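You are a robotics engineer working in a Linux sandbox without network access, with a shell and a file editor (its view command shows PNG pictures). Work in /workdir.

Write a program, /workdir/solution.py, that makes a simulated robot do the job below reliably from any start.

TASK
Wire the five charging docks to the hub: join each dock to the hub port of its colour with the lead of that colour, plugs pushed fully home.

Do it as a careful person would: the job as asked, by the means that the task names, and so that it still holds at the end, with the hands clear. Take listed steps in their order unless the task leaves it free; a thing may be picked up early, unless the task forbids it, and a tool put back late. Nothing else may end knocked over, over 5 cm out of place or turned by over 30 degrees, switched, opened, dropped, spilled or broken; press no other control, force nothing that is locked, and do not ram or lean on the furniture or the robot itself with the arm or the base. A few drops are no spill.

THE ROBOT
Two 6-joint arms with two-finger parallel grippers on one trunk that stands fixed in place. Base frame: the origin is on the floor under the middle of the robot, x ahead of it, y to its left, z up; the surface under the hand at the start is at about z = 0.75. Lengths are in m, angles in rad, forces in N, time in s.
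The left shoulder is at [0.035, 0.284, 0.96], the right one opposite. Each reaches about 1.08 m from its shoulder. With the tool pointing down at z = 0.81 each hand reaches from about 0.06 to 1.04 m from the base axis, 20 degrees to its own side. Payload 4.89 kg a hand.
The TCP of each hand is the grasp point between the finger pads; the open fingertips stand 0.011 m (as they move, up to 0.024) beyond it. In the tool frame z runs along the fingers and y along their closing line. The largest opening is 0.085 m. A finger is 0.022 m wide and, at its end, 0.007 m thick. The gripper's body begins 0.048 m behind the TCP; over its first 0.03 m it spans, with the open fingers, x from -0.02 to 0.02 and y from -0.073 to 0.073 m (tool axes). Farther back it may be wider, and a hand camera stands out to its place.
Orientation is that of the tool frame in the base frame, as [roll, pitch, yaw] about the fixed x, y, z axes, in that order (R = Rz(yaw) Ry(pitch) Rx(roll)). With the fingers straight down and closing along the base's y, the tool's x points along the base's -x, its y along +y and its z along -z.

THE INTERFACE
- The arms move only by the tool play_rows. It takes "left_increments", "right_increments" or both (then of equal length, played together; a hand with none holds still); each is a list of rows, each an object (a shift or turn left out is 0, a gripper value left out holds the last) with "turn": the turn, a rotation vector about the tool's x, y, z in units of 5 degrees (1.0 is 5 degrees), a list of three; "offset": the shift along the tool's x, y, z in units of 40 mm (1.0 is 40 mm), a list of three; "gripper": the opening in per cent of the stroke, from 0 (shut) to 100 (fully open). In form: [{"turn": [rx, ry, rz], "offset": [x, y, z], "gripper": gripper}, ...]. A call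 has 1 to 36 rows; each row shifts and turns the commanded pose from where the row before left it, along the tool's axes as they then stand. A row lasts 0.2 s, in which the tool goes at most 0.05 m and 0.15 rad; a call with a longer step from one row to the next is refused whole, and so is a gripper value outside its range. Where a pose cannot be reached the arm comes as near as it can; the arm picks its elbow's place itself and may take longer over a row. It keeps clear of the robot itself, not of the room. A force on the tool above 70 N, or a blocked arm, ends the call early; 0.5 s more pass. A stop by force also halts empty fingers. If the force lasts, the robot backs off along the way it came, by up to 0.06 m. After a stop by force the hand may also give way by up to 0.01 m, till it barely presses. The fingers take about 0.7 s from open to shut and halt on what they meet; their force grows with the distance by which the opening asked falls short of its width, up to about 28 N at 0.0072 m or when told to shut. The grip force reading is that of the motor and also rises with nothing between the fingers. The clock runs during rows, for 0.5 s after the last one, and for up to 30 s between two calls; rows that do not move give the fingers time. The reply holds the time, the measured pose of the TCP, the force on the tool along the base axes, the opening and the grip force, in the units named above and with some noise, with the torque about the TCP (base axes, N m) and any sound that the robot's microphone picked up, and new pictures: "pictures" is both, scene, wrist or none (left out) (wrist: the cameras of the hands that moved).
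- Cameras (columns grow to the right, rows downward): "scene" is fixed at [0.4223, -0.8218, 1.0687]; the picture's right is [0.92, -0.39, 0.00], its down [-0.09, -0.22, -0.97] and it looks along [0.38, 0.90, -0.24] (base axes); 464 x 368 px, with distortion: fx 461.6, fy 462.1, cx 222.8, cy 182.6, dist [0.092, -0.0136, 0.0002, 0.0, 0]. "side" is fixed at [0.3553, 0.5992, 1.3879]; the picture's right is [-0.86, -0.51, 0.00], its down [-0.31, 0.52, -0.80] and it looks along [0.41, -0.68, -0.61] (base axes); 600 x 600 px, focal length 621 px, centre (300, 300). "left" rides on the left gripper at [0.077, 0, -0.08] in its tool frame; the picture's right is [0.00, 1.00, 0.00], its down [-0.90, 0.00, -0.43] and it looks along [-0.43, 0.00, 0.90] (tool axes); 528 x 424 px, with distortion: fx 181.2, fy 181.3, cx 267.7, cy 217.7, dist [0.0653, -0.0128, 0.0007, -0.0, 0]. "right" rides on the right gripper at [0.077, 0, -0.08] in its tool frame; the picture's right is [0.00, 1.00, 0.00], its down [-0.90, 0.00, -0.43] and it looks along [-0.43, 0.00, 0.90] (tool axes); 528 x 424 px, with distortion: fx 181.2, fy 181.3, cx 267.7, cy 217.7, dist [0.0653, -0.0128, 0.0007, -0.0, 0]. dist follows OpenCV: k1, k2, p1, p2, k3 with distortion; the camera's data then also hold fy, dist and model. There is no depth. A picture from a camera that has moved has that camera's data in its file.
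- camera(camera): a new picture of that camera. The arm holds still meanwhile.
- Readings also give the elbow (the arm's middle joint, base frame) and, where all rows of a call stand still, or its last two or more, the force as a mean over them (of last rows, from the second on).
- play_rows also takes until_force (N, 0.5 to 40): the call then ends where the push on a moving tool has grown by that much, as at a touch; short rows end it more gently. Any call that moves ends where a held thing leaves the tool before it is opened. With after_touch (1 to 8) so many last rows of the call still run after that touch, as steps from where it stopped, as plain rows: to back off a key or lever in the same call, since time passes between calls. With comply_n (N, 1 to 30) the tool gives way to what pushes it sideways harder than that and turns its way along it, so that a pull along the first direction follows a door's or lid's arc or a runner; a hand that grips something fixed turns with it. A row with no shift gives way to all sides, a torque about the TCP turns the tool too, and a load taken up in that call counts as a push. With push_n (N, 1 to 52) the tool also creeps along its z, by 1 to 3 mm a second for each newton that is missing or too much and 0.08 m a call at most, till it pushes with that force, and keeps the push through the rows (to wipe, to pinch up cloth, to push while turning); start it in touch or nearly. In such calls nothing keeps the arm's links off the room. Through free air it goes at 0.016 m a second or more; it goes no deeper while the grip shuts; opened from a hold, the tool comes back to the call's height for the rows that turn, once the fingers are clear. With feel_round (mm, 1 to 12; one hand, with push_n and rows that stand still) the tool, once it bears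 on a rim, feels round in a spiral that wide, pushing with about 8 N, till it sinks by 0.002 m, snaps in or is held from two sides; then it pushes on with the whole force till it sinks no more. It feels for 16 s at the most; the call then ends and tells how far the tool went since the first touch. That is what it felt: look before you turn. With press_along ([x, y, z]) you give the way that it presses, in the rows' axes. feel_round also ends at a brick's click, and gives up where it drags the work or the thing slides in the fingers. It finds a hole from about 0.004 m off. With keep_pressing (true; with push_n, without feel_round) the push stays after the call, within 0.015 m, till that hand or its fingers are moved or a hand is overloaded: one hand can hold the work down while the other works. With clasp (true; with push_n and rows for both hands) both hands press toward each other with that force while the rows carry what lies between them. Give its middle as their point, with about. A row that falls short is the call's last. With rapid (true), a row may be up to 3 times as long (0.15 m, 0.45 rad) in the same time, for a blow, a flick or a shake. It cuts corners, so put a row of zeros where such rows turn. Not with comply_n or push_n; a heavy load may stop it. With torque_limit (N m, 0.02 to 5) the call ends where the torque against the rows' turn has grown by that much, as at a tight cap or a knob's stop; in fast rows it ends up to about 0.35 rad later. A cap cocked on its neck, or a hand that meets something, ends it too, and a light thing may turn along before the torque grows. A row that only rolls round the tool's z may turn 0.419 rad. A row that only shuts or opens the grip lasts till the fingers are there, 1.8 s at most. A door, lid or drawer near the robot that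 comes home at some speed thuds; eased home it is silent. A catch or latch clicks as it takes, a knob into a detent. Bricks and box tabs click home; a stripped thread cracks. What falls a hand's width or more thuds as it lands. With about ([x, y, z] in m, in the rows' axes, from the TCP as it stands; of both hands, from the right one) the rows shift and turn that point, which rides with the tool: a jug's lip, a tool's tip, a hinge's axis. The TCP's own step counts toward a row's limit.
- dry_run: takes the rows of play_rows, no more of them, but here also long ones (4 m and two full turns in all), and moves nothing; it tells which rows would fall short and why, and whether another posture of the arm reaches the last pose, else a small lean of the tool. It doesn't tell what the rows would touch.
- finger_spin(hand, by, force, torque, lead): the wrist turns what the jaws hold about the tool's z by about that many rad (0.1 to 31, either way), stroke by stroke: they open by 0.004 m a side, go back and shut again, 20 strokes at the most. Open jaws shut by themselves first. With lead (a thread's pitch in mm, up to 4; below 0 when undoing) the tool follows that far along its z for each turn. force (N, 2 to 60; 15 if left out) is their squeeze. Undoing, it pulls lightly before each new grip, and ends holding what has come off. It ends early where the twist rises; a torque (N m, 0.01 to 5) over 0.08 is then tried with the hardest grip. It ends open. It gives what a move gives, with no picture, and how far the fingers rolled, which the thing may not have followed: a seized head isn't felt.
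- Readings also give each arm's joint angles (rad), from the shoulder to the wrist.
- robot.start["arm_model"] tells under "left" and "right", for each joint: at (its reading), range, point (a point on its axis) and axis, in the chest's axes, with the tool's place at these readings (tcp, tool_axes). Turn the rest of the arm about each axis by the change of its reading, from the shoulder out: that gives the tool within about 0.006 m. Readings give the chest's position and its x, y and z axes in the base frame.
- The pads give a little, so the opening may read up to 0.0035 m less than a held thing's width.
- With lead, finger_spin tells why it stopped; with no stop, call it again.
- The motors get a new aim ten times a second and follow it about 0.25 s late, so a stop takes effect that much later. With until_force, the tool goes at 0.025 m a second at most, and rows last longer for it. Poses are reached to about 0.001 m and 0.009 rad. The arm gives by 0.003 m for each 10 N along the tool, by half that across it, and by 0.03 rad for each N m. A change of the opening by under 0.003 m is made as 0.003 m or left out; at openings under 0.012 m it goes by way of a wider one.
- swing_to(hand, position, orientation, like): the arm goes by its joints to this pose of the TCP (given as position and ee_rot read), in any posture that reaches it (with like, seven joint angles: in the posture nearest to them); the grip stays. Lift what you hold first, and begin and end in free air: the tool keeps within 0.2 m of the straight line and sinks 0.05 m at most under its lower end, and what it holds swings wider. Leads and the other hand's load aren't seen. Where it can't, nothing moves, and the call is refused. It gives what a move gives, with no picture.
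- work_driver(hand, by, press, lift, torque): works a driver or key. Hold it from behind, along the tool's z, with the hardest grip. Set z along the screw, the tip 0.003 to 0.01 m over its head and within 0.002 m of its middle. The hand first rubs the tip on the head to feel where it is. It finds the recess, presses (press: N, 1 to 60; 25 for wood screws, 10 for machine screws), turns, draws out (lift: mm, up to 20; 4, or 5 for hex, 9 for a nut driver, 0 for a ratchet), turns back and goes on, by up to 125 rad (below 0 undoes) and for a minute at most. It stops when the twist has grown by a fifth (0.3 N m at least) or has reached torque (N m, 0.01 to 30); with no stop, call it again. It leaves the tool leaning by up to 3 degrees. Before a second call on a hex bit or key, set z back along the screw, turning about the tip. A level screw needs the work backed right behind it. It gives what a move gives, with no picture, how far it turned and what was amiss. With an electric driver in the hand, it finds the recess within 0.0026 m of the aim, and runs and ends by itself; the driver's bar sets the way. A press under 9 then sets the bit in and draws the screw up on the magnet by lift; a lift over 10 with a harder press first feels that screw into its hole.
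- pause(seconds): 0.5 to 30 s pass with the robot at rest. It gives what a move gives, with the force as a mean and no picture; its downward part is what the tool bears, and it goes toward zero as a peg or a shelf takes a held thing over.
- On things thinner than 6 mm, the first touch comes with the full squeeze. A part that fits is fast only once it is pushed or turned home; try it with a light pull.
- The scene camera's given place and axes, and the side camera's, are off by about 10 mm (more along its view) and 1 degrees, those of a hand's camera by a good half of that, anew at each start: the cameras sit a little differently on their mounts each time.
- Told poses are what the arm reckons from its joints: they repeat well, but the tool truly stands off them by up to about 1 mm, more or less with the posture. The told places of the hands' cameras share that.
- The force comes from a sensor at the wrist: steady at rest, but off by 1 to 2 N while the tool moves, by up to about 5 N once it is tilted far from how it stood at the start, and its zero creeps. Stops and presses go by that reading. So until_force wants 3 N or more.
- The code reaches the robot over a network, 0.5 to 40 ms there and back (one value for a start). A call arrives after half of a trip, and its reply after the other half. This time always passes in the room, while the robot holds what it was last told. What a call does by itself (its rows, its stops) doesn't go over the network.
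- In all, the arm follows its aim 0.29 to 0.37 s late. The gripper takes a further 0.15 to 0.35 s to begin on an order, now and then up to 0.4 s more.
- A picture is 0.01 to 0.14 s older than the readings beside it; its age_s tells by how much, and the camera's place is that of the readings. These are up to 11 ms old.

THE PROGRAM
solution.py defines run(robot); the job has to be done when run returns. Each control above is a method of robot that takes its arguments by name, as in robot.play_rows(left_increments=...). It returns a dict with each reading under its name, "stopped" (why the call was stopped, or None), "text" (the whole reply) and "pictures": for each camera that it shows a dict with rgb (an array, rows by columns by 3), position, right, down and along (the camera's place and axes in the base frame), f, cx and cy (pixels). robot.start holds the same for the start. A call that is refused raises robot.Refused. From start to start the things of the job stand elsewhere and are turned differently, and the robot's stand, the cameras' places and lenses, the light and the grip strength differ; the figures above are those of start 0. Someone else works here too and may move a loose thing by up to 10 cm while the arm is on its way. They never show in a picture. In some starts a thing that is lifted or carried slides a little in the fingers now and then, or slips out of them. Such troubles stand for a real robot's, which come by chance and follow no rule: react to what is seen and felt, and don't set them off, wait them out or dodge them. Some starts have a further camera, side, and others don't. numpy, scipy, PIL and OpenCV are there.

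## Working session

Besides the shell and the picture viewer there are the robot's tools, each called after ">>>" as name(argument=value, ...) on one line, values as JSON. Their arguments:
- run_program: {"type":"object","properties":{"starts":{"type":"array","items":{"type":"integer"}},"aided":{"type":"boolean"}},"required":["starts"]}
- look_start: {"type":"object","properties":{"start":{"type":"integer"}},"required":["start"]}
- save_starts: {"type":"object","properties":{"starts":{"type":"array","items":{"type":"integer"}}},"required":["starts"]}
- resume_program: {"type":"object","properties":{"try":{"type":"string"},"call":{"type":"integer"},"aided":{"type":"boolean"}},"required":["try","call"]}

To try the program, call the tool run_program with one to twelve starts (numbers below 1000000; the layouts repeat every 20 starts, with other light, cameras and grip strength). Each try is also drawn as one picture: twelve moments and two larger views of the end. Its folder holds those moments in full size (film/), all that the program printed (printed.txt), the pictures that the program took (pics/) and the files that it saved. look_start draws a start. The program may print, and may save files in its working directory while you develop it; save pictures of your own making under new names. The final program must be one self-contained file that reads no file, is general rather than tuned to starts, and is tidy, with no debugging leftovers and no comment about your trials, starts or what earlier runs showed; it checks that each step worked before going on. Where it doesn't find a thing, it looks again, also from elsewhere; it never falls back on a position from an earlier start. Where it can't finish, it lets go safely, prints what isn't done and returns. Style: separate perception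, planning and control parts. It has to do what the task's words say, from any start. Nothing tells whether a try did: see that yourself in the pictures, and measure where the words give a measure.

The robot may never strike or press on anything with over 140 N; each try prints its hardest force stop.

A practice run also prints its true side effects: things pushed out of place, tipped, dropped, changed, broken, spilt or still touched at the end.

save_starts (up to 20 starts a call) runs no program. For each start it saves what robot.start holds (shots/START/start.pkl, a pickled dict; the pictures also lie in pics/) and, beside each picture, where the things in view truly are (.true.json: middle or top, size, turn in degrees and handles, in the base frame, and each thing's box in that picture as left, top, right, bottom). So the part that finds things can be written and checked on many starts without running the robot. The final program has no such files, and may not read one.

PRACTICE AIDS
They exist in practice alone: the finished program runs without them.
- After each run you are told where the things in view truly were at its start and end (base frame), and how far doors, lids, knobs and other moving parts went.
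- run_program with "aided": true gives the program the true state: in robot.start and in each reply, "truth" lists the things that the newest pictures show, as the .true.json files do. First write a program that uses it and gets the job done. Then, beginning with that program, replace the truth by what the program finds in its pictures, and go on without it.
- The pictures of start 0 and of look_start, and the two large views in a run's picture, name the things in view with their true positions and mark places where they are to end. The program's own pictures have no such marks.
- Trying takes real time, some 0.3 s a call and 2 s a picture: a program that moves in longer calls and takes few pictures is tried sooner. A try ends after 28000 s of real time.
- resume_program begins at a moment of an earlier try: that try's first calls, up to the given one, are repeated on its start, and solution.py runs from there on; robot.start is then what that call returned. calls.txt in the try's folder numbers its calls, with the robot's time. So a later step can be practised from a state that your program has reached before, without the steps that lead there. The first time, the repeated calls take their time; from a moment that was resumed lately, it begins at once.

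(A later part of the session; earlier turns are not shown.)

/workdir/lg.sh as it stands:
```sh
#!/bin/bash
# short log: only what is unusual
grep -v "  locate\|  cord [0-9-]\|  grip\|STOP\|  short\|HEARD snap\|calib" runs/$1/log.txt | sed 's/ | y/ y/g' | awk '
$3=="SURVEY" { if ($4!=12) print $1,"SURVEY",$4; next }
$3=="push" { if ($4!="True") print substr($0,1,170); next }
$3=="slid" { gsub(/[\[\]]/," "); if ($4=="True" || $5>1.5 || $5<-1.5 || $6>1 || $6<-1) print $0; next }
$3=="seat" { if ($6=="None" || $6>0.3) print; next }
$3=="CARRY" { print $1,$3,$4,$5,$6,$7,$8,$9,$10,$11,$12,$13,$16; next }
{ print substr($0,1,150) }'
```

>>> run_program(starts=[0,9,5,8,15,7], aided=true)

```text
start 0: the program ran to its end; ended at 871 s after 431 calls; force stops 0; side effects: none; picture: runs/011_start0/film.png
truly, at the start (base frame, m): blue charging lead middle [0.61, 0.292, 0.752]; wide blue plug middle [0.721, 0.231, 0.754], turned -103.0 degrees; small blue plug middle [0.736, 0.299, 0.754], turned -103.0 degrees; red charging lead middle [0.663, 0.085, 0.752]; wide red plug middle [0.786, 0.053, 0.754], turned -89.0 degrees; small red plug middle [0.783, 0.122, 0.754], turned -89.0 degrees; orange charging lead middle [0.71, -0.045, 0.753]; wide orange plug middle [0.833, -0.006, 0.754], turned -86.0 degrees; small orange plug middle [0.829, -0.074, 0.754], turned -90.0 degrees; yellow charging lead middle [0.729, -0.128, 0.753]; wide yellow plug middle [0.84, -0.194, 0.754], turned -105.0 degrees; small yellow plug middle [0.852, -0.126, 0.754], turned -100.0 degrees; green charging lead middle [0.667, -0.372, 0.752]; wide green plug middle [0.741, -0.268, 0.754], turned -51.0 degrees; small green plug middle [0.784, -0.324, 0.754], turned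 -51.0 degrees; docked smartwatch middle [0.948, -0.355, 0.814], turned -90.0 degrees
truly, at the end (base frame, m): blue charging lead middle [0.772, 0.004, 0.768]; wide blue plug middle [0.887, -0.085, 0.788], turned -90.0 degrees; small blue plug middle [0.886, 0.095, 0.787], turned -90.0 degrees; red charging lead middle [0.8, 0.115, 0.769]; wide red plug middle [0.887, -0.045, 0.788], turned -90.0 degrees; small red plug middle [0.886, 0.275, 0.788], turned -89.0 degrees; orange charging lead middle [0.778, -0.241, 0.771]; wide orange plug middle [0.887, -0.125, 0.788], turned -90.0 degrees; small orange plug middle [0.886, -0.355, 0.788], turned -90.0 degrees; yellow charging lead middle [0.774, 0.084, 0.768]; wide yellow plug middle [0.887, -0.005, 0.789], turned -90.0 degrees; small yellow plug middle [0.886, 0.185, 0.788], turned -90.0 degrees; green charging lead middle [0.768, -0.224, 0.767]; wide green plug middle [0.887, -0.165, 0.788], turned -90.0 degrees; small green plug middle [0.886, -0.265, 0.788], turned -90.0 degrees; docked smartwatch middle [0.948, -0.355, 0.814], turned -90.0 degrees
Done: all ten plugs are home.

start 9: the program ran to its end; ended at 880 s after 427 calls; force stops 0; side effects: none; picture: runs/011_start9/film.png
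truly, at the start (base frame, m): blue charging lead middle [0.704, 0.223, 0.752]; wide blue plug middle [0.83, 0.243, 0.754], turned -65.0 degrees; small blue plug middle [0.799, 0.305, 0.754], turned -65.0 degrees; red charging lead middle [0.614, 0.007, 0.752]; wide red plug middle [0.74, 0.024, 0.754], turned -67.0 degrees; small red plug middle [0.712, 0.087, 0.754], turned -67.0 degrees; orange charging lead middle [0.738, -0.076, 0.752]; wide orange plug middle [0.86, -0.043, 0.754], turned -91.0 degrees; small orange plug middle [0.858, -0.113, 0.754], turned -91.0 degrees; yellow charging lead middle [0.722, -0.281, 0.753]; wide yellow plug middle [0.845, -0.252, 0.754], turned -60.0 degrees; small yellow plug middle [0.81, -0.19, 0.754], turned -63.0 degrees; green charging lead middle [0.706, -0.302, 0.753]; wide green plug middle [0.833, -0.317, 0.755], turned -108.0 degrees; small green plug middle [0.803, -0.379, 0.754], turned -113.0 degrees; docked smartwatch middle [0.948, -0.265, 0.814], turned -90.0 degrees
truly, at the end (base frame, m): blue charging lead middle [0.772, 0.005, 0.769]; wide blue plug middle [0.887, -0.085, 0.788], turned -91.0 degrees; small blue plug middle [0.886, 0.095, 0.788], turned -90.0 degrees; red charging lead middle [0.8, 0.115, 0.769]; wide red plug middle [0.887, -0.045, 0.788], turned -90.0 degrees; small red plug middle [0.886, 0.275, 0.788], turned -90.0 degrees; orange charging lead middle [0.778, -0.239, 0.771]; wide orange plug middle [0.887, -0.125, 0.788], turned -90.0 degrees; small orange plug middle [0.886, -0.355, 0.788], turned -90.0 degrees; yellow charging lead middle [0.773, 0.085, 0.768]; wide yellow plug middle [0.887, -0.005, 0.788], turned -91.0 degrees; small yellow plug middle [0.886, 0.185, 0.788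], turned -89.0 degrees; green charging lead middle [0.768, -0.223, 0.767]; wide green plug middle [0.887, -0.165, 0.788], turned -89.0 degrees; small green plug middle [0.886, -0.265, 0.788], turned -90.0 degrees; docked smartwatch middle [0.948, -0.355, 0.814], turned -90.0 degrees
Done: all ten plugs are home.

start 5: the program ran to its end; ended at 864 s after 433 calls; force stops 0; side effects: none; picture: runs/011_start5/film.png
truly, at the start (base frame, m): blue charging lead middle [0.707, 0.27, 0.752]; wide blue plug middle [0.834, 0.261, 0.754], turned -78.0 degrees; small blue plug middle [0.818, 0.329, 0.754], turned -78.0 degrees; red charging lead middle [0.661, 0.042, 0.752]; wide red plug middle [0.788, 0.057, 0.754], turned -67.0 degrees; small red plug middle [0.76, 0.121, 0.754], turned -67.0 degrees; orange charging lead middle [0.729, -0.089, 0.752]; wide orange plug middle [0.852, -0.057, 0.754], turned -91.0 degrees; small orange plug middle [0.849, -0.127, 0.754], turned -91.0 degrees; yellow charging lead middle [0.644, -0.064, 0.753]; wide yellow plug middle [0.761, -0.114, 0.754], turned -97.0 degrees; small yellow plug middle [0.768, -0.044, 0.754], turned -97.0 degrees; green charging lead middle [0.665, -0.342, 0.752]; wide green plug middle [0.792, -0.331, 0.754], turned -101.0 degrees; small green plug middle [0.777, -0.4, 0.754], turned -101.0 degrees; docked smartwatch middle [0.948, -0.355, 0.814], turned -90.0 degrees
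truly, at the end (base frame, m): blue charging lead middle [0.772, 0.004, 0.768]; wide blue plug middle [0.887, -0.085, 0.788], turned -90.0 degrees; small blue plug middle [0.886, 0.095, 0.788], turned -90.0 degrees; red charging lead middle [0.798, 0.115, 0.775]; wide red plug middle [0.887, -0.045, 0.789], turned -90.0 degrees; small red plug middle [0.886, 0.274, 0.788], turned -89.0 degrees; orange charging lead middle [0.778, -0.241, 0.771]; wide orange plug middle [0.887, -0.125, 0.788], turned -90.0 degrees; small orange plug middle [0.886, -0.355, 0.788], turned -90.0 degrees; yellow charging lead middle [0.774, 0.088, 0.767]; wide yellow plug middle [0.887, -0.005, 0.788], turned -91.0 degrees; small yellow plug middle [0.886, 0.185, 0.788], turned -89.0 degrees; green charging lead middle [0.768, -0.222, 0.767]; wide green plug middle [0.887, -0.165, 0.788], turned -90.0 degrees; small green plug middle [0.886, -0.265, 0.788], turned -90.0 degrees; docked smartwatch middle [0.948, -0.355, 0.814], turned -90.0 degrees
Done: all ten plugs are home.

start 8: the program ran to its end; ended at 902 s after 437 calls; force stops 0; side effects: none; picture: runs/011_start8/film.png
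truly, at the start (base frame, m): blue charging lead middle [0.73, 0.346, 0.752]; wide blue plug middle [0.837, 0.277, 0.754], turned -107.0 degrees; small blue plug middle [0.856, 0.344, 0.754], turned -107.0 degrees; red charging lead middle [0.645, 0.025, 0.752]; wide red plug middle [0.757, -0.035, 0.754], turned -102.0 degrees; small red plug middle [0.77, 0.034, 0.754], turned -102.0 degrees; orange charging lead middle [0.712, -0.16, 0.753]; wide orange plug middle [0.833, -0.119, 0.754], turned -88.0 degrees; small orange plug middle [0.834, -0.189, 0.754], turned -88.0 degrees; yellow charging lead middle [0.68, -0.204, 0.752]; wide yellow plug middle [0.806, -0.224, 0.754], turned -83.0 degrees; small yellow plug middle [0.796, -0.155, 0.754], turned -83.0 degrees; green charging lead middle [0.675, -0.399, 0.752]; wide green plug middle [0.792, -0.35, 0.754], turned -83.0 degrees; small green plug middle [0.799, -0.42, 0.754], turned -83.0 degrees
truly, at the end (base frame, m): blue charging lead middle [0.772, 0.01, 0.769]; wide blue plug middle [0.887, -0.085, 0.788], turned -90.0 degrees; small blue plug middle [0.886, 0.095, 0.788], turned -90.0 degrees; red charging lead middle [0.8, 0.114, 0.768]; wide red plug middle [0.887, -0.045, 0.788], turned -90.0 degrees; small red plug middle [0.886, 0.275, 0.788], turned -89.0 degrees; orange charging lead middle [0.779, -0.24, 0.768]; wide orange plug middle [0.887, -0.125, 0.788], turned -90.0 degrees; small orange plug middle [0.886, -0.355, 0.788], turned -90.0 degrees; yellow charging lead middle [0.773, 0.09, 0.767]; wide yellow plug middle [0.887, -0.005, 0.788], turned -90.0 degrees; small yellow plug middle [0.886, 0.184, 0.788], turned -89.0 degrees; green charging lead middle [0.767, -0.212, 0.769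]; wide green plug middle [0.887, -0.165, 0.788], turned -90.0 degrees; small green plug middle [0.886, -0.265, 0.788], turned -90.0 degrees; docked smartwatch middle [0.948, -0.355, 0.814], turned -90.0 degrees
Done: all ten plugs are home.

start 15: the program ran to its end; ended at 802 s after 410 calls; force stops 0; side effects: none; picture: runs/011_start15/film.png
truly, at the start (base frame, m): blue charging lead middle [0.668, 0.196, 0.752]; wide blue plug middle [0.795, 0.192, 0.754], turned -76.0 degrees; small blue plug middle [0.777, 0.259, 0.754], turned -76.0 degrees; red charging lead middle [0.707, 0.031, 0.752]; wide red plug middle [0.83, 0.064, 0.754], turned -59.0 degrees; small red plug middle [0.793, 0.123, 0.754], turned -59.0 degrees; orange charging lead middle [0.696, -0.094, 0.752]; wide orange plug middle [0.807, -0.032, 0.754], turned -76.0 degrees; small orange plug middle [0.823, -0.101, 0.754], turned -76.0 degrees; yellow charging lead middle [0.636, -0.163, 0.753]; wide yellow plug middle [0.765, -0.167, 0.754], turned -76.0 degrees; small yellow plug middle [0.742, -0.1, 0.754], turned -77.0 degrees; green charging lead middle [0.712, -0.25, 0.752]; wide green plug middle [0.837, -0.232, 0.754], turned -98.0 degrees; small green plug middle [0.827, -0.301, 0.754], turned -98.0 degrees
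truly, at the end (base frame, m): blue charging lead middle [0.772, -0.046, 0.769]; wide blue plug middle [0.887, -0.135, 0.788], turned -90.0 degrees; small blue plug middle [0.886, 0.045, 0.788], turned -90.0 degrees; red charging lead middle [0.8, 0.065, 0.769]; wide red plug middle [0.887, -0.095, 0.788], turned -90.0 degrees; small red plug middle [0.886, 0.225, 0.788], turned -89.0 degrees; orange charging lead middle [0.778, -0.291, 0.771]; wide orange plug middle [0.887, -0.175, 0.788], turned -90.0 degrees; small orange plug middle [0.886, -0.405, 0.788], turned -91.0 degrees; yellow charging lead middle [0.773, 0.037, 0.768]; wide yellow plug middle [0.887, -0.055, 0.788], turned -91.0 degrees; small yellow plug middle [0.886, 0.135, 0.788], turned -90.0 degrees; green charging lead middle [0.768, -0.271, 0.767]; wide green plug middle [0.887, -0.215, 0.788], turned -90.0 degrees; small green plug middle [0.886, -0.315, 0.788], turned -90.0 degrees; docked smartwatch middle [0.948, -0.405, 0.814], turned -90.0 degrees
Done: all ten plugs are home.

start 7: the program ran to its end; ended at 948 s after 474 calls; force stops 0; side effects: none; picture: runs/011_start7/film.png
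truly, at the start (base frame, m): blue charging lead middle [0.647, 0.241, 0.752]; wide blue plug middle [0.757, 0.176, 0.754], turned -104.0 degrees; small blue plug middle [0.773, 0.244, 0.754], turned -104.0 degrees; red charging lead middle [0.667, 0.106, 0.752]; wide red plug middle [0.764, 0.024, 0.754], turned -114.0 degrees; small red plug middle [0.792, 0.088, 0.754], turned -114.0 degrees; orange charging lead middle [0.663, -0.152, 0.753]; wide orange plug middle [0.771, -0.065, 0.754], turned -64.0 degrees; small orange plug middle [0.775, -0.144, 0.754], turned -55.0 degrees; yellow charging lead middle [0.729, -0.231, 0.752]; wide yellow plug middle [0.853, -0.265, 0.754], turned -97.0 degrees; small yellow plug middle [0.847, -0.199, 0.754], turned -84.0 degrees; green charging lead middle [0.699, -0.328, 0.752]; wide green plug middle [0.824, -0.309, 0.754], turned -97.0 degrees; small green plug middle [0.814, -0.378, 0.754], turned -97.0 degrees; docked smartwatch middle [0.948, -0.405, 0.814], turned -90.0 degrees
truly, at the end (base frame, m): blue charging lead middle [0.772, -0.046, 0.769]; wide blue plug middle [0.887, -0.135, 0.788], turned -90.0 degrees; small blue plug middle [0.886, 0.045, 0.788], turned -90.0 degrees; red charging lead middle [0.8, 0.064, 0.769]; wide red plug middle [0.887, -0.095, 0.788], turned -90.0 degrees; small red plug middle [0.886, 0.225, 0.788], turned -90.0 degrees; orange charging lead middle [0.778, -0.289, 0.771]; wide orange plug middle [0.887, -0.175, 0.788], turned -90.0 degrees; small orange plug middle [0.886, -0.405, 0.788], turned -90.0 degrees; yellow charging lead middle [0.774, 0.034, 0.768]; wide yellow plug middle [0.887, -0.055, 0.788], turned -90.0 degrees; small yellow plug middle [0.886, 0.134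, 0.788], turned -89.0 degrees; green charging lead middle [0.768, -0.269, 0.767]; wide green plug middle [0.887, -0.215, 0.788], turned -90.0 degrees; small green plug middle [0.886, -0.315, 0.788], turned -90.0 degrees; docked smartwatch middle [0.948, -0.405, 0.814], turned -90.0 degrees
Done: all ten plugs are home.
```

```bash
cd /workdir; cp -r src src_011; for s in 0 9 5 8 15 7; do echo "== $s"; ./lg.sh 011_start$s | cut -c1-130 | awk '$2=="CARRY"{printf "%s %s %s %s %s | ",substr($3,1,1) substr($4,1,1),$8,$11,$12,$13; next}{print "\n   " $0}'; done
```

```text
== 0
so y0.3 right tilt0 spot | sr y1.0 left tilt0 port | wr y-32.7 right tilt5 port | sy y-10.5 left tilt15 port | wy y-42.2 right tilt10 port | wg y38.7 right tilt0 port | sg y-15.1 right tilt0 port | 
   [256 506] DRAW orange right (779.6 -10.7 752.0 y3.9 p-0.0 r0.0) by [-58.  -15.5] lift 0.01

   [276 549] DRAW orange right (665.4 -105.8 751.2 y3.6 p-0.0 r0.0) by [-45.   0.] lift 0.035
so y-20.6 right tilt0 port | wo y62.5 right tilt0 port | wb y-13.2 right tilt15 port | sb y79.3 left tilt0 port | 
   [431 871] PRINT Done: all ten plugs are home.

   [431 871] real 927 cpu 53
== 9
wg y-17.6 right tilt0 port | sg y-23.3 right tilt0 port | so y-1.0 right tilt0 port | 
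    108 234    slid False  -1.8  0.2  (824.4 -354.3 814.3 y-0.0 p0.1 r0.2) T(824 -354 814 y0 t90 h8)
wo y46.2 right tilt5 port | 
   [155 316]   seat ('orange', 'wide') 0.4 0.2 f0.08 T(900 -125 788 y0 t91 h9)
sr y23.2 left tilt0 port | wr y-55.4 right tilt5 port | 
   [226 456] DRAW yellow right (636.0 -279.9 751.4 y-79.9 p0.0 r0.0) by [-180.     0.1] lift 0.01
sy y9.6 left tilt0 port | wy y-99.6 right tilt10 port | 
   [314 648] DRAW blue left (736.5 199.3 753.2 y24.0 p-0.0 r0.0) by [-57.9  15.6] lift 0.01
wb y13.1 left tilt0 spot | wb y-20.8 right tilt10 port | sb y72.7 left tilt0 port | 
   [419 862]   seat ('orange', 'wide') 0.4 0.5 f0.08 T(900 -125 788 y0 t91 h9)

   [422 867]   seat ('yellow', 'wide') 0.4 -0.2 f0.08 T(900 -5 788 y-1 t90 h8)

   [427 880] PRINT Done: all ten plugs are home.

   [427 880] real 974 cpu 53
== 5

   [36 80] DRAW yellow left (573.7 -28.7 752.3 y34.7 p-0.0 r0.0) by [-23.3  86.9] lift 0.035
sy y-39.1 left tilt0 port | wy y-65.9 right tilt10 port | wg y-11.1 right tilt0 port | sg y-40.8 right tilt0 port | so y-1.0 right tilt0 port | 
    195 405    slid False  -4.2 -0.   (824.6 -353.9 815.0 y0.1 p0.2 r-0.0) T(823 -355 815 y0 t90 h8)
wo y42.3 right tilt0 port | wb y11.4 left tilt0 spot | sb y53.6 left tilt0 port | wb y-30.1 right tilt0 port | 
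   [335 677] DRAW red left (581.3 38.9 752.1 y66.4 p-0.0 r0.0) by [-130.4   34.9] lift 0.01
sr y-2.4 left tilt0 port | wr y-69.4 right tilt5 port | 
   [403 820]   push False 872.8:10 872.9:13 873.0:16 873.1:24 lat [-4.8  5.7]

    404 821    slid False   8.2 -0.8  (885.4 -43.5 787.9 y-0.1 p0.3 r-0.3) T(887 -45 786 y0 t85 h12)

   [424 846]   seat ('green', 'wide') 0.6 0.4 f0.09 T(900 -165 788 y0 t91 h9)

   [428 851]   seat ('yellow', 'wide') 0.5 -0.8 f0.08 T(900 -5 788 y-1 t90 h8)

   [433 864] PRINT Done: all ten plugs are home.

   [433 864] real 992 cpu 51
== 8
wr y-12.1 right tilt5 port | sr y-12.1 left tilt0 port | wo y2.1 right tilt0 port | 
    105 226    slid False  -7.2  0.3  (825.8 -125.2 815.1 y0.1 p-0.1 r0.0) T(825 -125 815 y0 t90 h9)
so y2.0 right tilt0 port | 
   [158 326] DRAW yellow right (593.9 -204.2 752.7 y83.7 p-0.0 r0.0) by [-135.     0.1] lift 0.01
sy y-0.3 left tilt0 port | wy y-99.1 right tilt10 port | 
   [241 503] DRAW green right (596.3 -380.2 752.2 y49.5 p-0.0 r0.0) by [-30.   0.] lift 0.035
wg y-2.5 right tilt0 port | sg y-44.5 right tilt0 port | 
   [324 671] DRAW blue left (649.9 344.0 750.9 y-64.8 p0.0 r0.0) by [-26. -15.] lift 0.035
wb y-1.8 left tilt0 spot | sb y30.0 left tilt0 port | wb y-20.1 right tilt5 port | 
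   [437 902] PRINT Done: all ten plugs are home.

   [437 902] real 964 cpu 53
== 15
sr y31.2 left tilt0 port | wr y-2.3 right tilt5 port | sy y13.2 left tilt0 port | wy y-54.1 right tilt5 port | sg y-8.0 right tilt0 port | 
    174 341    slid False  -4.7  0.3  (825.2 -314.6 813.3 y-0.2 p0.4 r-0.2) T(824 -314 813 y0 t90 h9)
wg y-7.6 right tilt0 port | 
   [230 432] DRAW orange left (666.4 42.9 751.0 y28.5 p-0.0 r0.0) by [-188.4  -50.4] lift 0.01
so y2.4 right tilt0 port | wo y99.3 right tilt0 port | 
   [312 601]   seat ('orange', 'wide') 0.5 0.9 f0.10 T(900 -175 788 y0 t89 h9)

   [318 614] DRAW blue left (584.3 183.9 752.8 y85.6 p-0.0 r0.0) by [-21.2  21.2] lift 0.035
wb y9.0 right tilt10 port | sb y79.2 left tilt5 port | 
   [405 788]   seat ('yellow', 'wide') 0.4 -0.7 f0.11 T(900 -55 788 y-1 t90 h8)

   [410 802] PRINT Done: all ten plugs are home.

   [410 802] real 884 cpu 48
== 7
wr y-24.7 right tilt0 port | sr y19.9 left tilt0 port | wg y-7.1 right tilt0 port | sg y-13.2 right tilt0 port | so y34.4 right tilt0 port | wo y61.5 right tilt0 port | 
   [231 461] DRAW yellow right (673.6 -307.1 751.4 y-58.5 p0.0 r0.0) by [-225.   -0.] lift 0.01
sy y3.5 right tilt0 spot | sy y8.5 left tilt0 port | wy y-98.8 right tilt5 port | 
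   [323 672]   push False 873.6:10 873.8:13 873.8:17 874.0:25 lat [-4.9  3.3]

    324 673    slid False   7.9 -0.4  (885.5 -54.9 788.0 y0.2 p0.0 r-0.1) T(887 -55 786 y0 t83 h14)

   [331 680]   push False 873.4:7 873.5:14 873.6:17 873.8:24 lat [-2.8  3.9]

    332 681    slid False   6.2 -0.4  (885.4 -54.6 789.3 y0.2 p0.0 r-0.1) T(887 -54 788 y0 t84 h13)

   [339 688]   push False 873.4:6 873.5:13 873.6:16 873.8:23 lat [-3.1  3.8]

    340 690    slid False   9.1 -0.5  (885.5 -55.1 786.7 y0.2 p0.0 r-0.1) T(887 -55 785 y0 t84 h14)

   [346 696]   push False 873.5:8 873.6:12 873.7:16 873.9:22 lat [-3.   4.2]

    347 697    slid False   8.6 -0.4  (885.2 -53.3 787.3 y0.2 p0.0 r-0.1) T(887 -53 786 y0 t84 h13)

   [352 702]   push False 873.4:7 873.6:13 873.7:16 873.8:24 lat [-4.2  4.1]

   [357 714] PRINT yellow lead: the plug does not go into its port
wy y-30.7 right tilt5 port | wb y-14.5 right tilt10 port | sb y73.2 left tilt5 port | 
   [474 948] PRINT Done: all ten plugs are home.

   [474 948] real 1018 cpu 52
```

```bash
cd /workdir; ls; wc -l src/*.py; cat build.sh; cat src/a_head.py
```

```text
__pycache__
base.py
build.sh
core.py
dbgtr.py
lay.py
lg.sh
mkresume.py
mont.py
per0.py
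pics
reb.py
rl.py
runs
shots
solution.py
src
src_009
src_011
start0
surv.py
t1.py
t10.py
t11.py
t12.py
t13.py
t14.py
t15.py
t16.py
t17.py
t2.py
t3.py
t4.py
t5.py
t6.py
t7.py
t8.py
t9.py
tr.py
tr2.py
v
vb.py
vis.py
   96 src/a_head.py
  577 src/b_perception.py
  483 src/c_planning.py
  438 src/d_control.py
   73 src/z_dev.py
 1667 total
#!/bin/bash
cd /workdir; cat src/a_head.py src/b_perception.py src/c_planning.py src/d_control.py > core.py
cp core.py solution.py; [ "$1" = final ] || cat src/z_dev.py >> solution.py
python3 -m py_compile solution.py
"""Wires five charging docks to a hub with the leads of their colours.

Perception: the hand cameras find the ports (which also calibrates the camera
mounts), the plugs and the cords.  Planning: picks the next plug, the hand, the
way in between the cords and, where one hand cannot reach both plug and port,
a place to hand the plug over.  Control: moves the arms and checks each step.
"""
from collections import Counter
from dataclasses import dataclass, replace
from enum import Enum, auto
from itertools import combinations, permutations

import cv2
import numpy as np
from scipy import ndimage
from scipy.optimize import least_squares
from scipy.spatial import cKDTree
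from scipy.spatial.transform import Rotation

HANDS = ("left", "right")
SIDE = {"left": 1.0, "right": -1.0}
HUES = {"red": (-25, 11), "orange": (11, 38), "yellow": (38, 75),
        "green": (90, 175), "blue": (195, 255)}
COLOURS = tuple(HUES)
KINDS = ("wide", "small")              # wide plugs go to the hub, small ones to the docks
KEYS = tuple((colour, kind) for colour in COLOURS for kind in KINDS)

# The parts.  A plug's frame sits in the front face of its body, x pointing out of the tip.
BODY_LENGTH, BODY_HEIGHT, BODY_ROUNDING = 0.0257, 0.0082, 0.0015
BODY_WIDTH = {"wide": 0.0165, "small": 0.0130}
TIP_LENGTH = {"wide": 0.009, "small": 0.007}
SLEEVE_END, SLEEVE_RADII, CORD_RADIUS = 0.035, (0.0043, 0.00275), 0.0022
LEAD_LENGTH = 0.485                    # from the front of one body to that of the other
SLOT_HEIGHT, PLATE_HALF, HOUSING_HEIGHT = 0.038, 0.017, 0.062
ROUGH_TABLE_HEIGHT, TABLE_DEPTH = 0.75, 0.325      # the latter in front of the ports

# The gripper.
STROKE, FINGER_REACH, FINGER_HALF_WIDTH, FINGER_THICKNESS = 0.085, 0.0236, 0.011, 0.007
FINGERS_DOWN = np.diag([-1.0, 1.0, -1.0])


def turn(yaw=0.0, pitch=0.0, roll=0.0):
    return Rotation.from_euler("xyz", [roll, pitch, yaw]).as_matrix()


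def pointing(heading):
    """Axes with x along a heading and y level."""
    return turn(np.arctan2(heading[1], heading[0]), -np.arctan2(heading[2], np.hypot(*heading[:2])))


def grid(*axes):
    """All combinations of the given values, one per row."""
    return np.stack(np.meshgrid(*axes, indexing="ij"), -1).reshape(-1, len(axes))


class Pose:
    """A rigid frame: origin p and axes R (as columns)."""

    def __init__(self, p, R=np.eye(3)):
        self.p, self.R = np.array(p, float), np.array(R, float)

    def __matmul__(self, other):
        return Pose(self.apply(other.p), self.R @ other.R)

    def inverse(self):
        return Pose(-self.R.T @ self.p, self.R.T)

    def apply(self, points):
        return np.asarray(points) @ self.R.T + self.p

    def local(self, points):
        return (np.asarray(points) - self.p) @ self.R

    def slid(self, x=0.0, y=0.0, z=0.0):
        """Shifted along its own axes."""
        return Pose(self.apply([x, y, z]), self.R)

    def shifted(self, shift):
        return Pose(self.p + shift, self.R)

    def raised(self, height):
        return self.shifted([0.0, 0.0, height])

    @property
    def yaw(self):
        return float(np.arctan2(self.R[1, 0], self.R[0, 0]))

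    @property
    def pitch(self):
        return float(-np.arcsin(np.clip(self.R[2, 0], -1, 1)))

    @property
    def roll(self):
        return float(np.arctan2(self.R[2, 1], self.R[2, 2]))
```

```bash
cd /workdir; cat src/d_control.py
```

```text
# ======================================================================================
# Control
# ======================================================================================

class Setback(Exception):
    """A step did not work; the bench has to be looked at again."""


class Caught(Setback):
    """A lead holds back the plug that is being carried."""


class Arms:
    """Moves the hands to poses and keeps track of what they were last told."""

    MAX_ROWS, MAX_TURN = 36, 0.14

    def __init__(self, robot):
        self.robot, self.reply = robot, robot.start
        self.aim = {hand: self.pose(hand) for hand in HANDS}
        self.mount = {hand: np.zeros(6) for hand in HANDS}

    def pose(self, hand):
        return Pose(self.reply[hand + "_position"], turn(*self.reply[hand + "_ee_rot"][::-1]))

    def force(self, hand):
        return np.array(self.reply[hand + "_ft_force"])

    def opening(self, hand):
        return self.reply[hand + "_gripper_width"]

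    def heard(self, *sounds):
        return any(sound in str(self.reply.get("heard", "")) for sound in sounds)

    def view(self, hand):
        pictures = self.reply.get("pictures") or {}
        if hand not in pictures:
            pictures = self.robot.camera(camera=hand)["pictures"]
        return View(pictures[hand], self.mount[hand], self.opening(hand) > 0.07)

    def _play(self, rows, look, **options):
        """Plays rows for one or both hands; False if the robot stopped on the way or refused."""
        try:
            self.reply = self.robot.play_rows(**{hand + "_increments": rows[hand] for hand in rows},
                                              pictures="wrist" if look else "none", **options)
            if not self.reply["stopped"]:
                return True
        except self.robot.Refused:
            self.reply = self.robot.pause(seconds=0.5)
        self.aim.update({hand: self.pose(hand) for hand in rows})
        return False

    def _rows(self, hand, target, count, opening):
        """Rows along the straight way to a target, each taking up what rounding left of the last."""
        rows = []
        for left in range(count, 0, -1):
            rest = self.aim[hand].inverse() @ target
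            offset = np.round(rest.p / left / 0.04, 3)
            spin = np.round(np.degrees(Rotation.from_matrix(rest.R).as_rotvec()) / left / 5, 3)
            self.aim[hand] = self.aim[hand] @ Pose(
                offset * 0.04, Rotation.from_rotvec(np.radians(spin * 5)).as_matrix())
            rows.append({"offset": offset.tolist(), "turn": spin.tolist()})
        if opening is not None:
            rows[0]["gripper"] = float(100 * opening / STROKE)
        return rows

    def move(self, targets, step=0.04, opening=None, guard=None, look=False):
        """Moves one or both hands in a straight line; False if the robot stopped on the way."""
        count = 1
        for hand, target in targets.items():
            rest = self.aim[hand].inverse() @ target
            count = max(count, int(np.ceil(np.linalg.norm(rest.p) / step)),
                        int(np.ceil(Rotation.from_matrix(rest.R).magnitude() / self.MAX_TURN)))
        rows = {hand: self._rows(hand, target, count, opening) + [{}] * look for hand, target in targets.items()}
        for first in range(0, count + look, self.MAX_ROWS):
            last = first + self.MAX_ROWS
            options = {"until_force": guard} if guard is not None and first < count else {}
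            if not self._play({hand: rows[hand][first:last] for hand in rows}, look and last >= count + look, **options):
                return False
        return True

    def place(self, hand, target, tolerance=0.002, **options):
        """A move through free air that is corrected until the readings show the hand there."""
        for _ in range(3):
            if not self.move({hand: target}, **options):
                return False
            error = np.linalg.norm(self.pose(hand).p - target.p)
            if error < tolerance:
                break
            self.aim[hand] = Pose(self.pose(hand).p, self.aim[hand].R)
        return error < 0.002

    def grip(self, hand, opening, look=False):
        self._play({hand: [{"gripper": float(100 * opening / STROKE)}, {}]}, look)


@dataclass
class Hold:
    """A plug in the fingers: its pose in the tool's frame and its edges in the hand's picture."""
    pose: Pose
    edges: np.ndarray


class Wiring:
    """The whole job, step by step."""

    MAX_JOBS = 70
    SEARCH = ((0, 0), (0, 1), (0, -1), (1, 0), (-1, 0))     # aims at a port, in steps across and upward
    HOME, HOME_IF_SNAPPED = 0.001, 0.0025                   # a plug that stands out less looks home

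    def __init__(self, robot):
        self.arms = Arms(robot)
        self.reach = {hand: Reach(robot.start, hand) for hand in HANDS}
        self.row = None
        self.ports, self.table = {}, {}     # by hand, as that hand's own camera measured them
        self.seated, self.snapped, self.last_lifted = set(), set(), None
        self.outcomes = {colour: [] for colour in COLOURS}      # since that lead's last plug went home

    # ---- looking ---------------------------------------------------------------------

    def park(self, hand):
        place = Pose([0.55, 0.48 * SIDE[hand], ROUGH_TABLE_HEIGHT + 0.18], FINGERS_DOWN)
        if np.linalg.norm(self.arms.aim[hand].p - place.p) > 0.01:
            self.arms.move({hand: place})

    def free_the_way(self, hand):
        self.park(HANDS[1 - HANDS.index(hand)])

    def look_from(self, poses):
        self.arms.move({hand: self.reach[hand].nearest(pose) for hand, pose in poses.items()},
                       opening=STROKE, look=True)
        return [self.arms.view(hand) for hand in poses]

    def find_rough_row(self):
        """Looks ahead from several places until the row of ports shows."""
        views = []
        for ahead in (0.72, 0.80, 0.62):
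            for shift in (-0.1, 0.1):
                views += self.look_from({hand: Pose([ahead, 0.24 * SIDE[hand] + shift, ROUGH_TABLE_HEIGHT + 0.15],
                                                    turn(pitch=-0.5) @ FINGERS_DOWN) for hand in HANDS})
            found = find_row(views)
            if found is not None:
                return found
        raise Setback("the row of ports was not found")

    def find_ports(self):
        """Calibrates both hand cameras on the ports and notes where all ten are."""
        row, points = self.find_rough_row()
        sightings, measured = {hand: [] for hand in HANDS}, {}
        for extra in (0.0, 0.07, 0.14):
            for hand in HANDS:
                self.free_the_way(hand)
                middle = row.local([row.p[0], 0, 0])[1]
                end = SIDE[hand] * (np.max(SIDE[hand] * row.local(points)[:, 1]) + extra)
                for pose in calibration_poses(row.slid(x=-extra / 7), middle, end):
                    sightings[hand] += find_slots(self.look_from({hand: pose})[0])
                result = calibrate(sightings[hand], row)
                if result is not None and len(result[1]) >= 3:
                    self.arms.mount[hand], measured[hand] = result
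            if len(measured) == 2 and len({**measured["left"], **measured["right"]}) == len(KEYS):
                break
        else:
            raise Setback("not all ports were found")
        row = row_frame(list({**measured["left"], **measured["right"]}.values()))
        self.row = row.slid(y=row.local([0, 0, 0])[1])
        for hand, other in (HANDS, HANDS[::-1]):
            self.ports[hand] = {key: Pose(point, self.row.R)
                                for key, point in {**measured[other], **measured[hand]}.items()}
            self.table[hand] = row_frame(list(measured[hand].values())).p[2]

    def survey(self, first):
        """Looks over the table, from further places while an unfinished lead is not seen whole."""
        views, wanted = [], {colour for colour, _ in set(KEYS) - self.seated}
        for variant in range(first, first + 3):
            views += [view for poses in survey_poses(self.row, variant) for view in self.look_from(poses)]
            bench = Bench(views, self.row, self.ports["right"], self.seated)
            if all(colour in bench.leads and bench.leads[colour].whole for colour in wanted):
                break
        return bench

    def inspect(self, key):
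        """Looks at a port from close by and notes whether its plug is home; returns the plug's pose or None."""
        hand = "left" if self.ports["left"][key].p[1] > 0 else "right"
        port = self.ports[hand][key]
        self.free_the_way(hand)
        self.seated.discard(key)
        for sideways in (0.0, 0.015, -0.015):
            pose = fit_seated_plug(self.look_from({hand: tool_in_row(port, -0.035, sideways, 0.062, tilt=0.3)}), key, port)
            if pose is not None:
                seat = port.inverse() @ pose
                if -seat.p[0] < (self.HOME_IF_SNAPPED if key in self.snapped else self.HOME) and abs(seat.yaw) < 0.14:
                    self.seated.add(key)
                return pose
        self.snapped.discard(key)
        return None

    def reconcile(self, bench):
        """Takes a close look wherever the survey disagrees with what is noted as home."""
        for lead in bench.leads.values():
            for kind, plug in lead.plugs.items():
                if plug is not None and plug.misfit < np.inf and plug.in_port != (plug.key in self.seated):
                    pose = self.inspect(plug.key)
                    if plug.in_port:
                        lead.plugs[kind] = pose and replace(plug, pose=pose)

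    # ---- the fingers at the table ----------------------------------------------------

    def come_down(self, hand, tool, look=False):
        """Lowers open fingers to a pose; returns by how much a touch has kept them above it."""
        arms = self.arms
        arms.place(hand, tool.raised(0.05), tolerance=0.001)
        if arms.move({hand: tool.raised(0.012)}, step=0.005, guard=6) and arms.move(
                {hand: tool}, step=0.0015, guard=4, look=look):
            return 0.0
        short = arms.pose(hand).p[2] - tool.p[2]
        if short > 0.004:
            raise Setback("something is in the fingers' way")
        return short + 0.0004

    def let_go(self, hand):
        """Takes the load off, opens the fingers a little and lifts them, giving way to what hangs on them."""
        arms = self.arms
        arms.move({hand: arms.pose(hand)}, step=0.004)
        if arms.reply[hand + "_grip_force"] > 5:
            arms.grip(hand, max(arms.opening(hand) + 0.007, PINCH_OPENING))
        for _ in range(6):
            tool, idle = arms.aim[hand], arms.force(hand)
            if arms.move({hand: tool.shifted(-0.025 * tool.R[:, 2])}, step=0.005, guard=6) and arms.move(
                    {hand: arms.aim[hand].raised(self.table[hand] + 0.11 - arms.aim[hand].p[2])}, step=0.01, guard=6):
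                return
            pull = (arms.force(hand) - idle) * [1, 1, 0]
            arms.move({hand: tool}, step=0.005, guard=6)
            arms.move({hand: tool.shifted(0.02 * pull / (np.linalg.norm(pull) + 1e-6))}, step=0.004, guard=4)

    # ---- drawing a lead --------------------------------------------------------------

    def draw(self, job):
        arms, hand = self.arms, job.hand
        height = job.pinch.p[2] - self.table[hand] - CORD_RADIUS
        pinch = job.pinch.raised(-min(height + 0.002, 0.006) if height > -0.004 else -0.006)
        arms.place(hand, tool_on_cord(pinch).raised(0.05), opening=PINCH_OPENING, look=True)
        beside = find_cord(arms.view(hand), job.colour, job.pinch)
        if beside is None:
            raise Setback("the cord is not where it was seen")
        tool = tool_on_cord(pinch.slid(y=beside))
        tool = tool.raised(self.come_down(hand, tool))
        arms.move({hand: tool}, step=0.002)
        arms.grip(hand, 0.0)
        if not 0.0012 < arms.opening(hand) < 0.0065:
            raise Setback("the fingers did not close on the cord alone")
        end = tool.shifted(job.shift)
        end = end.raised(max(self.table[hand] + FINGER_REACH + 0.002 - end.p[2], 0.0))
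        top = self.table[hand] + FINGER_REACH + job.lift
        drawn = all(arms.move({hand: pose.raised(max(top - pose.p[2], 0.0))}, step=0.005, guard=5) for pose in (tool, end))
        arms.move({hand: arms.aim[hand].raised(end.p[2] - arms.aim[hand].p[2])}, step=0.004, guard=4)
        if not drawn:
            raise Caught("the lead is caught")

    # ---- carrying a plug -------------------------------------------------------------

    def locate(self, hand, plug, guess, usable):
        """A plug's pose from the newest picture of this hand, at the height and pitch of a guess."""
        pose, _, misfit = fit_plug([self.arms.view(hand)], plug.colour, guess @ Pose([0, 0, 0], turn(roll=plug.pose.roll)),
                                   BODY_WIDTH[plug.kind], (0.01, *(0.01, 1e-5)[::1 - 2 * plug.on_side], 0.05,
                                                           *(1e-4, 0.3)[::1 - 2 * plug.on_side], 1e-5), usable)
        if misfit > GOOD_FIT + 0.04 or np.linalg.norm(pose.p - guess.p) > 0.008:
            raise Setback("the plug is not where it was seen")
        return Pose([*pose.p[:2], guess.p[2]], turn(pose.yaw, guess.pitch))

    def pick(self, job):
        """Grips a plug by its body."""
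        arms, hand, plug = self.arms, job.hand, job.plug
        pose = as_gripped(plug.pose, self.table[hand])
        arms.place(hand, tool_at(pose, job.tilt).raised(CARRY_HEIGHT), opening=job.opening, look=True)
        if not plug.in_port:
            pose = self.locate(hand, plug, pose, View.unhidden)
        short = self.come_down(hand, tool_at(pose, job.tilt), look=True)
        for _ in range(0 if plug.in_port else 2):
            pose = self.locate(hand, plug, pose, View.in_frame)
            tool = tool_at(pose, job.tilt).raised(short)
            off = arms.pose(hand).inverse() @ tool
            if np.linalg.norm(off.p[:2]) < 0.0015 and abs(off.yaw) < 0.12:
                break
            arms.move({hand: tool}, step=0.003, guard=6, look=True)
        along, _, up = tool_at(pose, job.tilt).p @ pose.R - arms.pose(hand).p @ pose.R
        arms.grip(hand, 0.0, look=True)
        if abs(arms.opening(hand) - plug.span) > 0.0013:
            raise Setback("the fingers did not close on the plug alone")
        held = tool_at(Pose([0, 0, 0]), job.tilt).inverse().slid(x=along, z=up)
        return Hold(held, body_ends(arms.view(hand), plug.colour, arms.pose(hand) @ held, plug.span))

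    def has_slid(self, job, hold):
        """Whether the newest picture shows the plug elsewhere in the fingers than when it was gripped."""
        view, pose = self.arms.view(job.hand), self.arms.pose(job.hand) @ hold.pose
        front, rear = np.abs(body_ends(view, job.plug.colour, pose, job.plug.span) - hold.edges)
        return rear > 2.0 or min(front, rear) > 1.2

    def take_to(self, job, target, look=False):
        """Moves a held plug through the air."""
        arrived = self.arms.move({job.hand: target}, step=0.012, guard=6, look=look)
        if self.arms.opening(job.hand) < job.plug.span - 0.003:
            raise Setback("the plug slipped out")
        if not arrived:
            raise Caught("the lead is caught")

    def rise(self, job):
        tool = self.arms.aim[job.hand]
        self.take_to(job, tool.raised(self.table[job.hand] + CARRY_HEIGHT + 0.02 - tool.p[2]))

    def lay_down(self, job, spot):
        """Lays a held plug down; one that was gripped on its side is tipped so that it falls flat."""
        arms, hand = self.arms, job.hand
        spot = as_gripped(spot, self.table[hand])
        if job.plug.on_side:
            spot = spot.raised(0.011) @ Pose([0, 0, 0], turn(roll=0.7 * (-1) ** len(self.outcomes[job.colour])))
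        target = tool_at(spot, job.tilt)
        self.take_to(job, target.raised(CARRY_HEIGHT - BODY_HEIGHT / 2))
        if arms.move({hand: target.raised(0.012)}, step=0.005, guard=6):
            arms.move({hand: target.raised(0.0005)}, step=0.002, guard=4)

    def push(self, job, hold):
        """Pushes a held plug toward its port, at its mouth harder after each failure; True if it has gone home."""
        arms, hand, tip = self.arms, job.hand, TIP_LENGTH[job.plug.kind]
        port, idle, start = self.ports[hand][job.plug.key], arms.force(hand), arms.aim[hand]
        ahead, limit = port.R[:, 0], min(22 + 8 * self.outcomes[job.colour].count(Outcome.FAILED), 48)

        def gap():
            return -port.local(arms.pose(hand).apply(hold.pose.p))[0]

        travel = max(gap() - tip, 0.0)
        for _ in range(30):
            before = gap()
            travel += 0.0015
            moved = arms.move({hand: start.shifted(ahead * travel)}, step=0.002)
            force = (idle - arms.force(hand)) @ ahead
            if arms.heard("snap", "click"):
                self.snapped.add(job.plug.key)
            if job.plug.key in self.snapped and before - gap() < 0.0004 and force > 16:
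                break
            if not moved or gap() < -0.004 or force > (limit if gap() > tip - 0.0025 else 48):
                break
        return job.plug.key in self.snapped or (gap() < self.HOME and not self.has_slid(job, hold))

    def plug_in(self, job, hold):
        """Brings a held plug to its port and pushes it home, trying again beside a miss."""
        arms, hand = self.arms, job.hand
        port, tip = self.ports[hand][job.plug.key], TIP_LENGTH[job.plug.kind]
        self.take_to(job, port.slid(x=-STAGE_BACK, z=CARRY_HEIGHT - SLOT_HEIGHT) @ hold.pose.inverse(), look=True)
        for attempt, offset in enumerate(self.SEARCH):
            if self.has_slid(job, hold):
                raise Setback("the plug has slid in the fingers")
            ready = port.slid(-tip - 0.005, *(0.0017 * np.array(offset))) @ hold.pose.inverse()
            if attempt == 0:
                self.take_to(job, ready.raised(CARRY_HEIGHT - SLOT_HEIGHT))
            if not arms.place(hand, ready, tolerance=0.0006, step=0.005, guard=6):
                raise Setback("the way to the port is not free")
            if self.push(job, hold):
                return
            arms.move({hand: ready}, step=0.004, look=True)
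        raise Setback("the plug does not go into its port")

    def press_home(self, job, hold):
        """Sets a held plug that already sticks in its port straight, and pushes it in."""
        port = self.ports[job.hand][job.plug.key]
        straight = port.slid(x=min(port.local(job.plug.pose.p)[0], 0.0))
        self.arms.move({job.hand: straight @ hold.pose.inverse()}, step=0.002)
        self.push(job, hold)

    def carry(self, job, hold):
        """Takes a held plug to its port or its spot; if that fails, lays it down where it can be taken again."""
        self.last_lifted = job.colour
        self.snapped.discard(job.plug.key)
        try:
            self.rise(job)
            if job.to_port:
                self.plug_in(job, hold)
            else:
                self.lay_down(job, job.spot)
        except Setback as setback:
            if self.arms.opening(job.hand) > job.plug.span - 0.003:
                self.rise(job)
                self.lay_down(job, job.plug.pose if isinstance(setback, Caught) else job.spot)
            raise

    # ---- the whole job ---------------------------------------------------------------

    def do(self, job):
        """Carries out a job, leaves the hand clear and notes what came of it."""
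        self.free_the_way(job.hand)
        outcome = Outcome.DRAWN if isinstance(job, Draw) else Outcome.MISSED
        try:
            if isinstance(job, Draw):
                self.draw(job)
            else:
                hold, outcome = self.pick(job), Outcome.FAILED
                (self.press_home if job.plug.in_port else self.carry)(job, hold)
                outcome = Outcome.FAILED if job.to_port else Outcome.LAID
        except Setback as setback:
            print(f"{job.colour} lead: {setback}")
            arrived = False
        else:
            arrived = outcome is Outcome.FAILED
        self.let_go(job.hand)
        self.outcomes[job.colour].append(outcome)
        if arrived:
            self.inspect(job.plug.key)
            if job.plug.key in self.seated:
                self.outcomes[job.colour].clear()

    def work(self):
        self.find_ports()
        idle = 0
        for _ in range(self.MAX_JOBS):
            if len(self.seated) == len(KEYS):
                for key in sorted(KEYS, key=lambda key: self.ports["left"][key].p[1]):
                    self.inspect(key)
                if len(self.seated) == len(KEYS):
                    return
            bench = self.survey(idle + sum(map(len, self.outcomes.values())))
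            self.reconcile(bench)
            job = Planner(bench, self.reach, self.seated, self.outcomes, self.last_lifted).choose()
            idle = idle + 1 if job is None else 0
            if idle > 2:
                return
            if job is not None:
                self.do(job)


def run(robot):
    wiring = Wiring(robot)
    try:
        wiring.work()
    except Setback as setback:
        print(setback)
    for hand in HANDS:
        wiring.park(hand)
    missing = [f"{kind} {colour}" for colour, kind in KEYS if (colour, kind) not in wiring.seated]
    print("Not done, plugs not home: " + ", ".join(missing) if missing else "Done: all ten plugs are home.")
```

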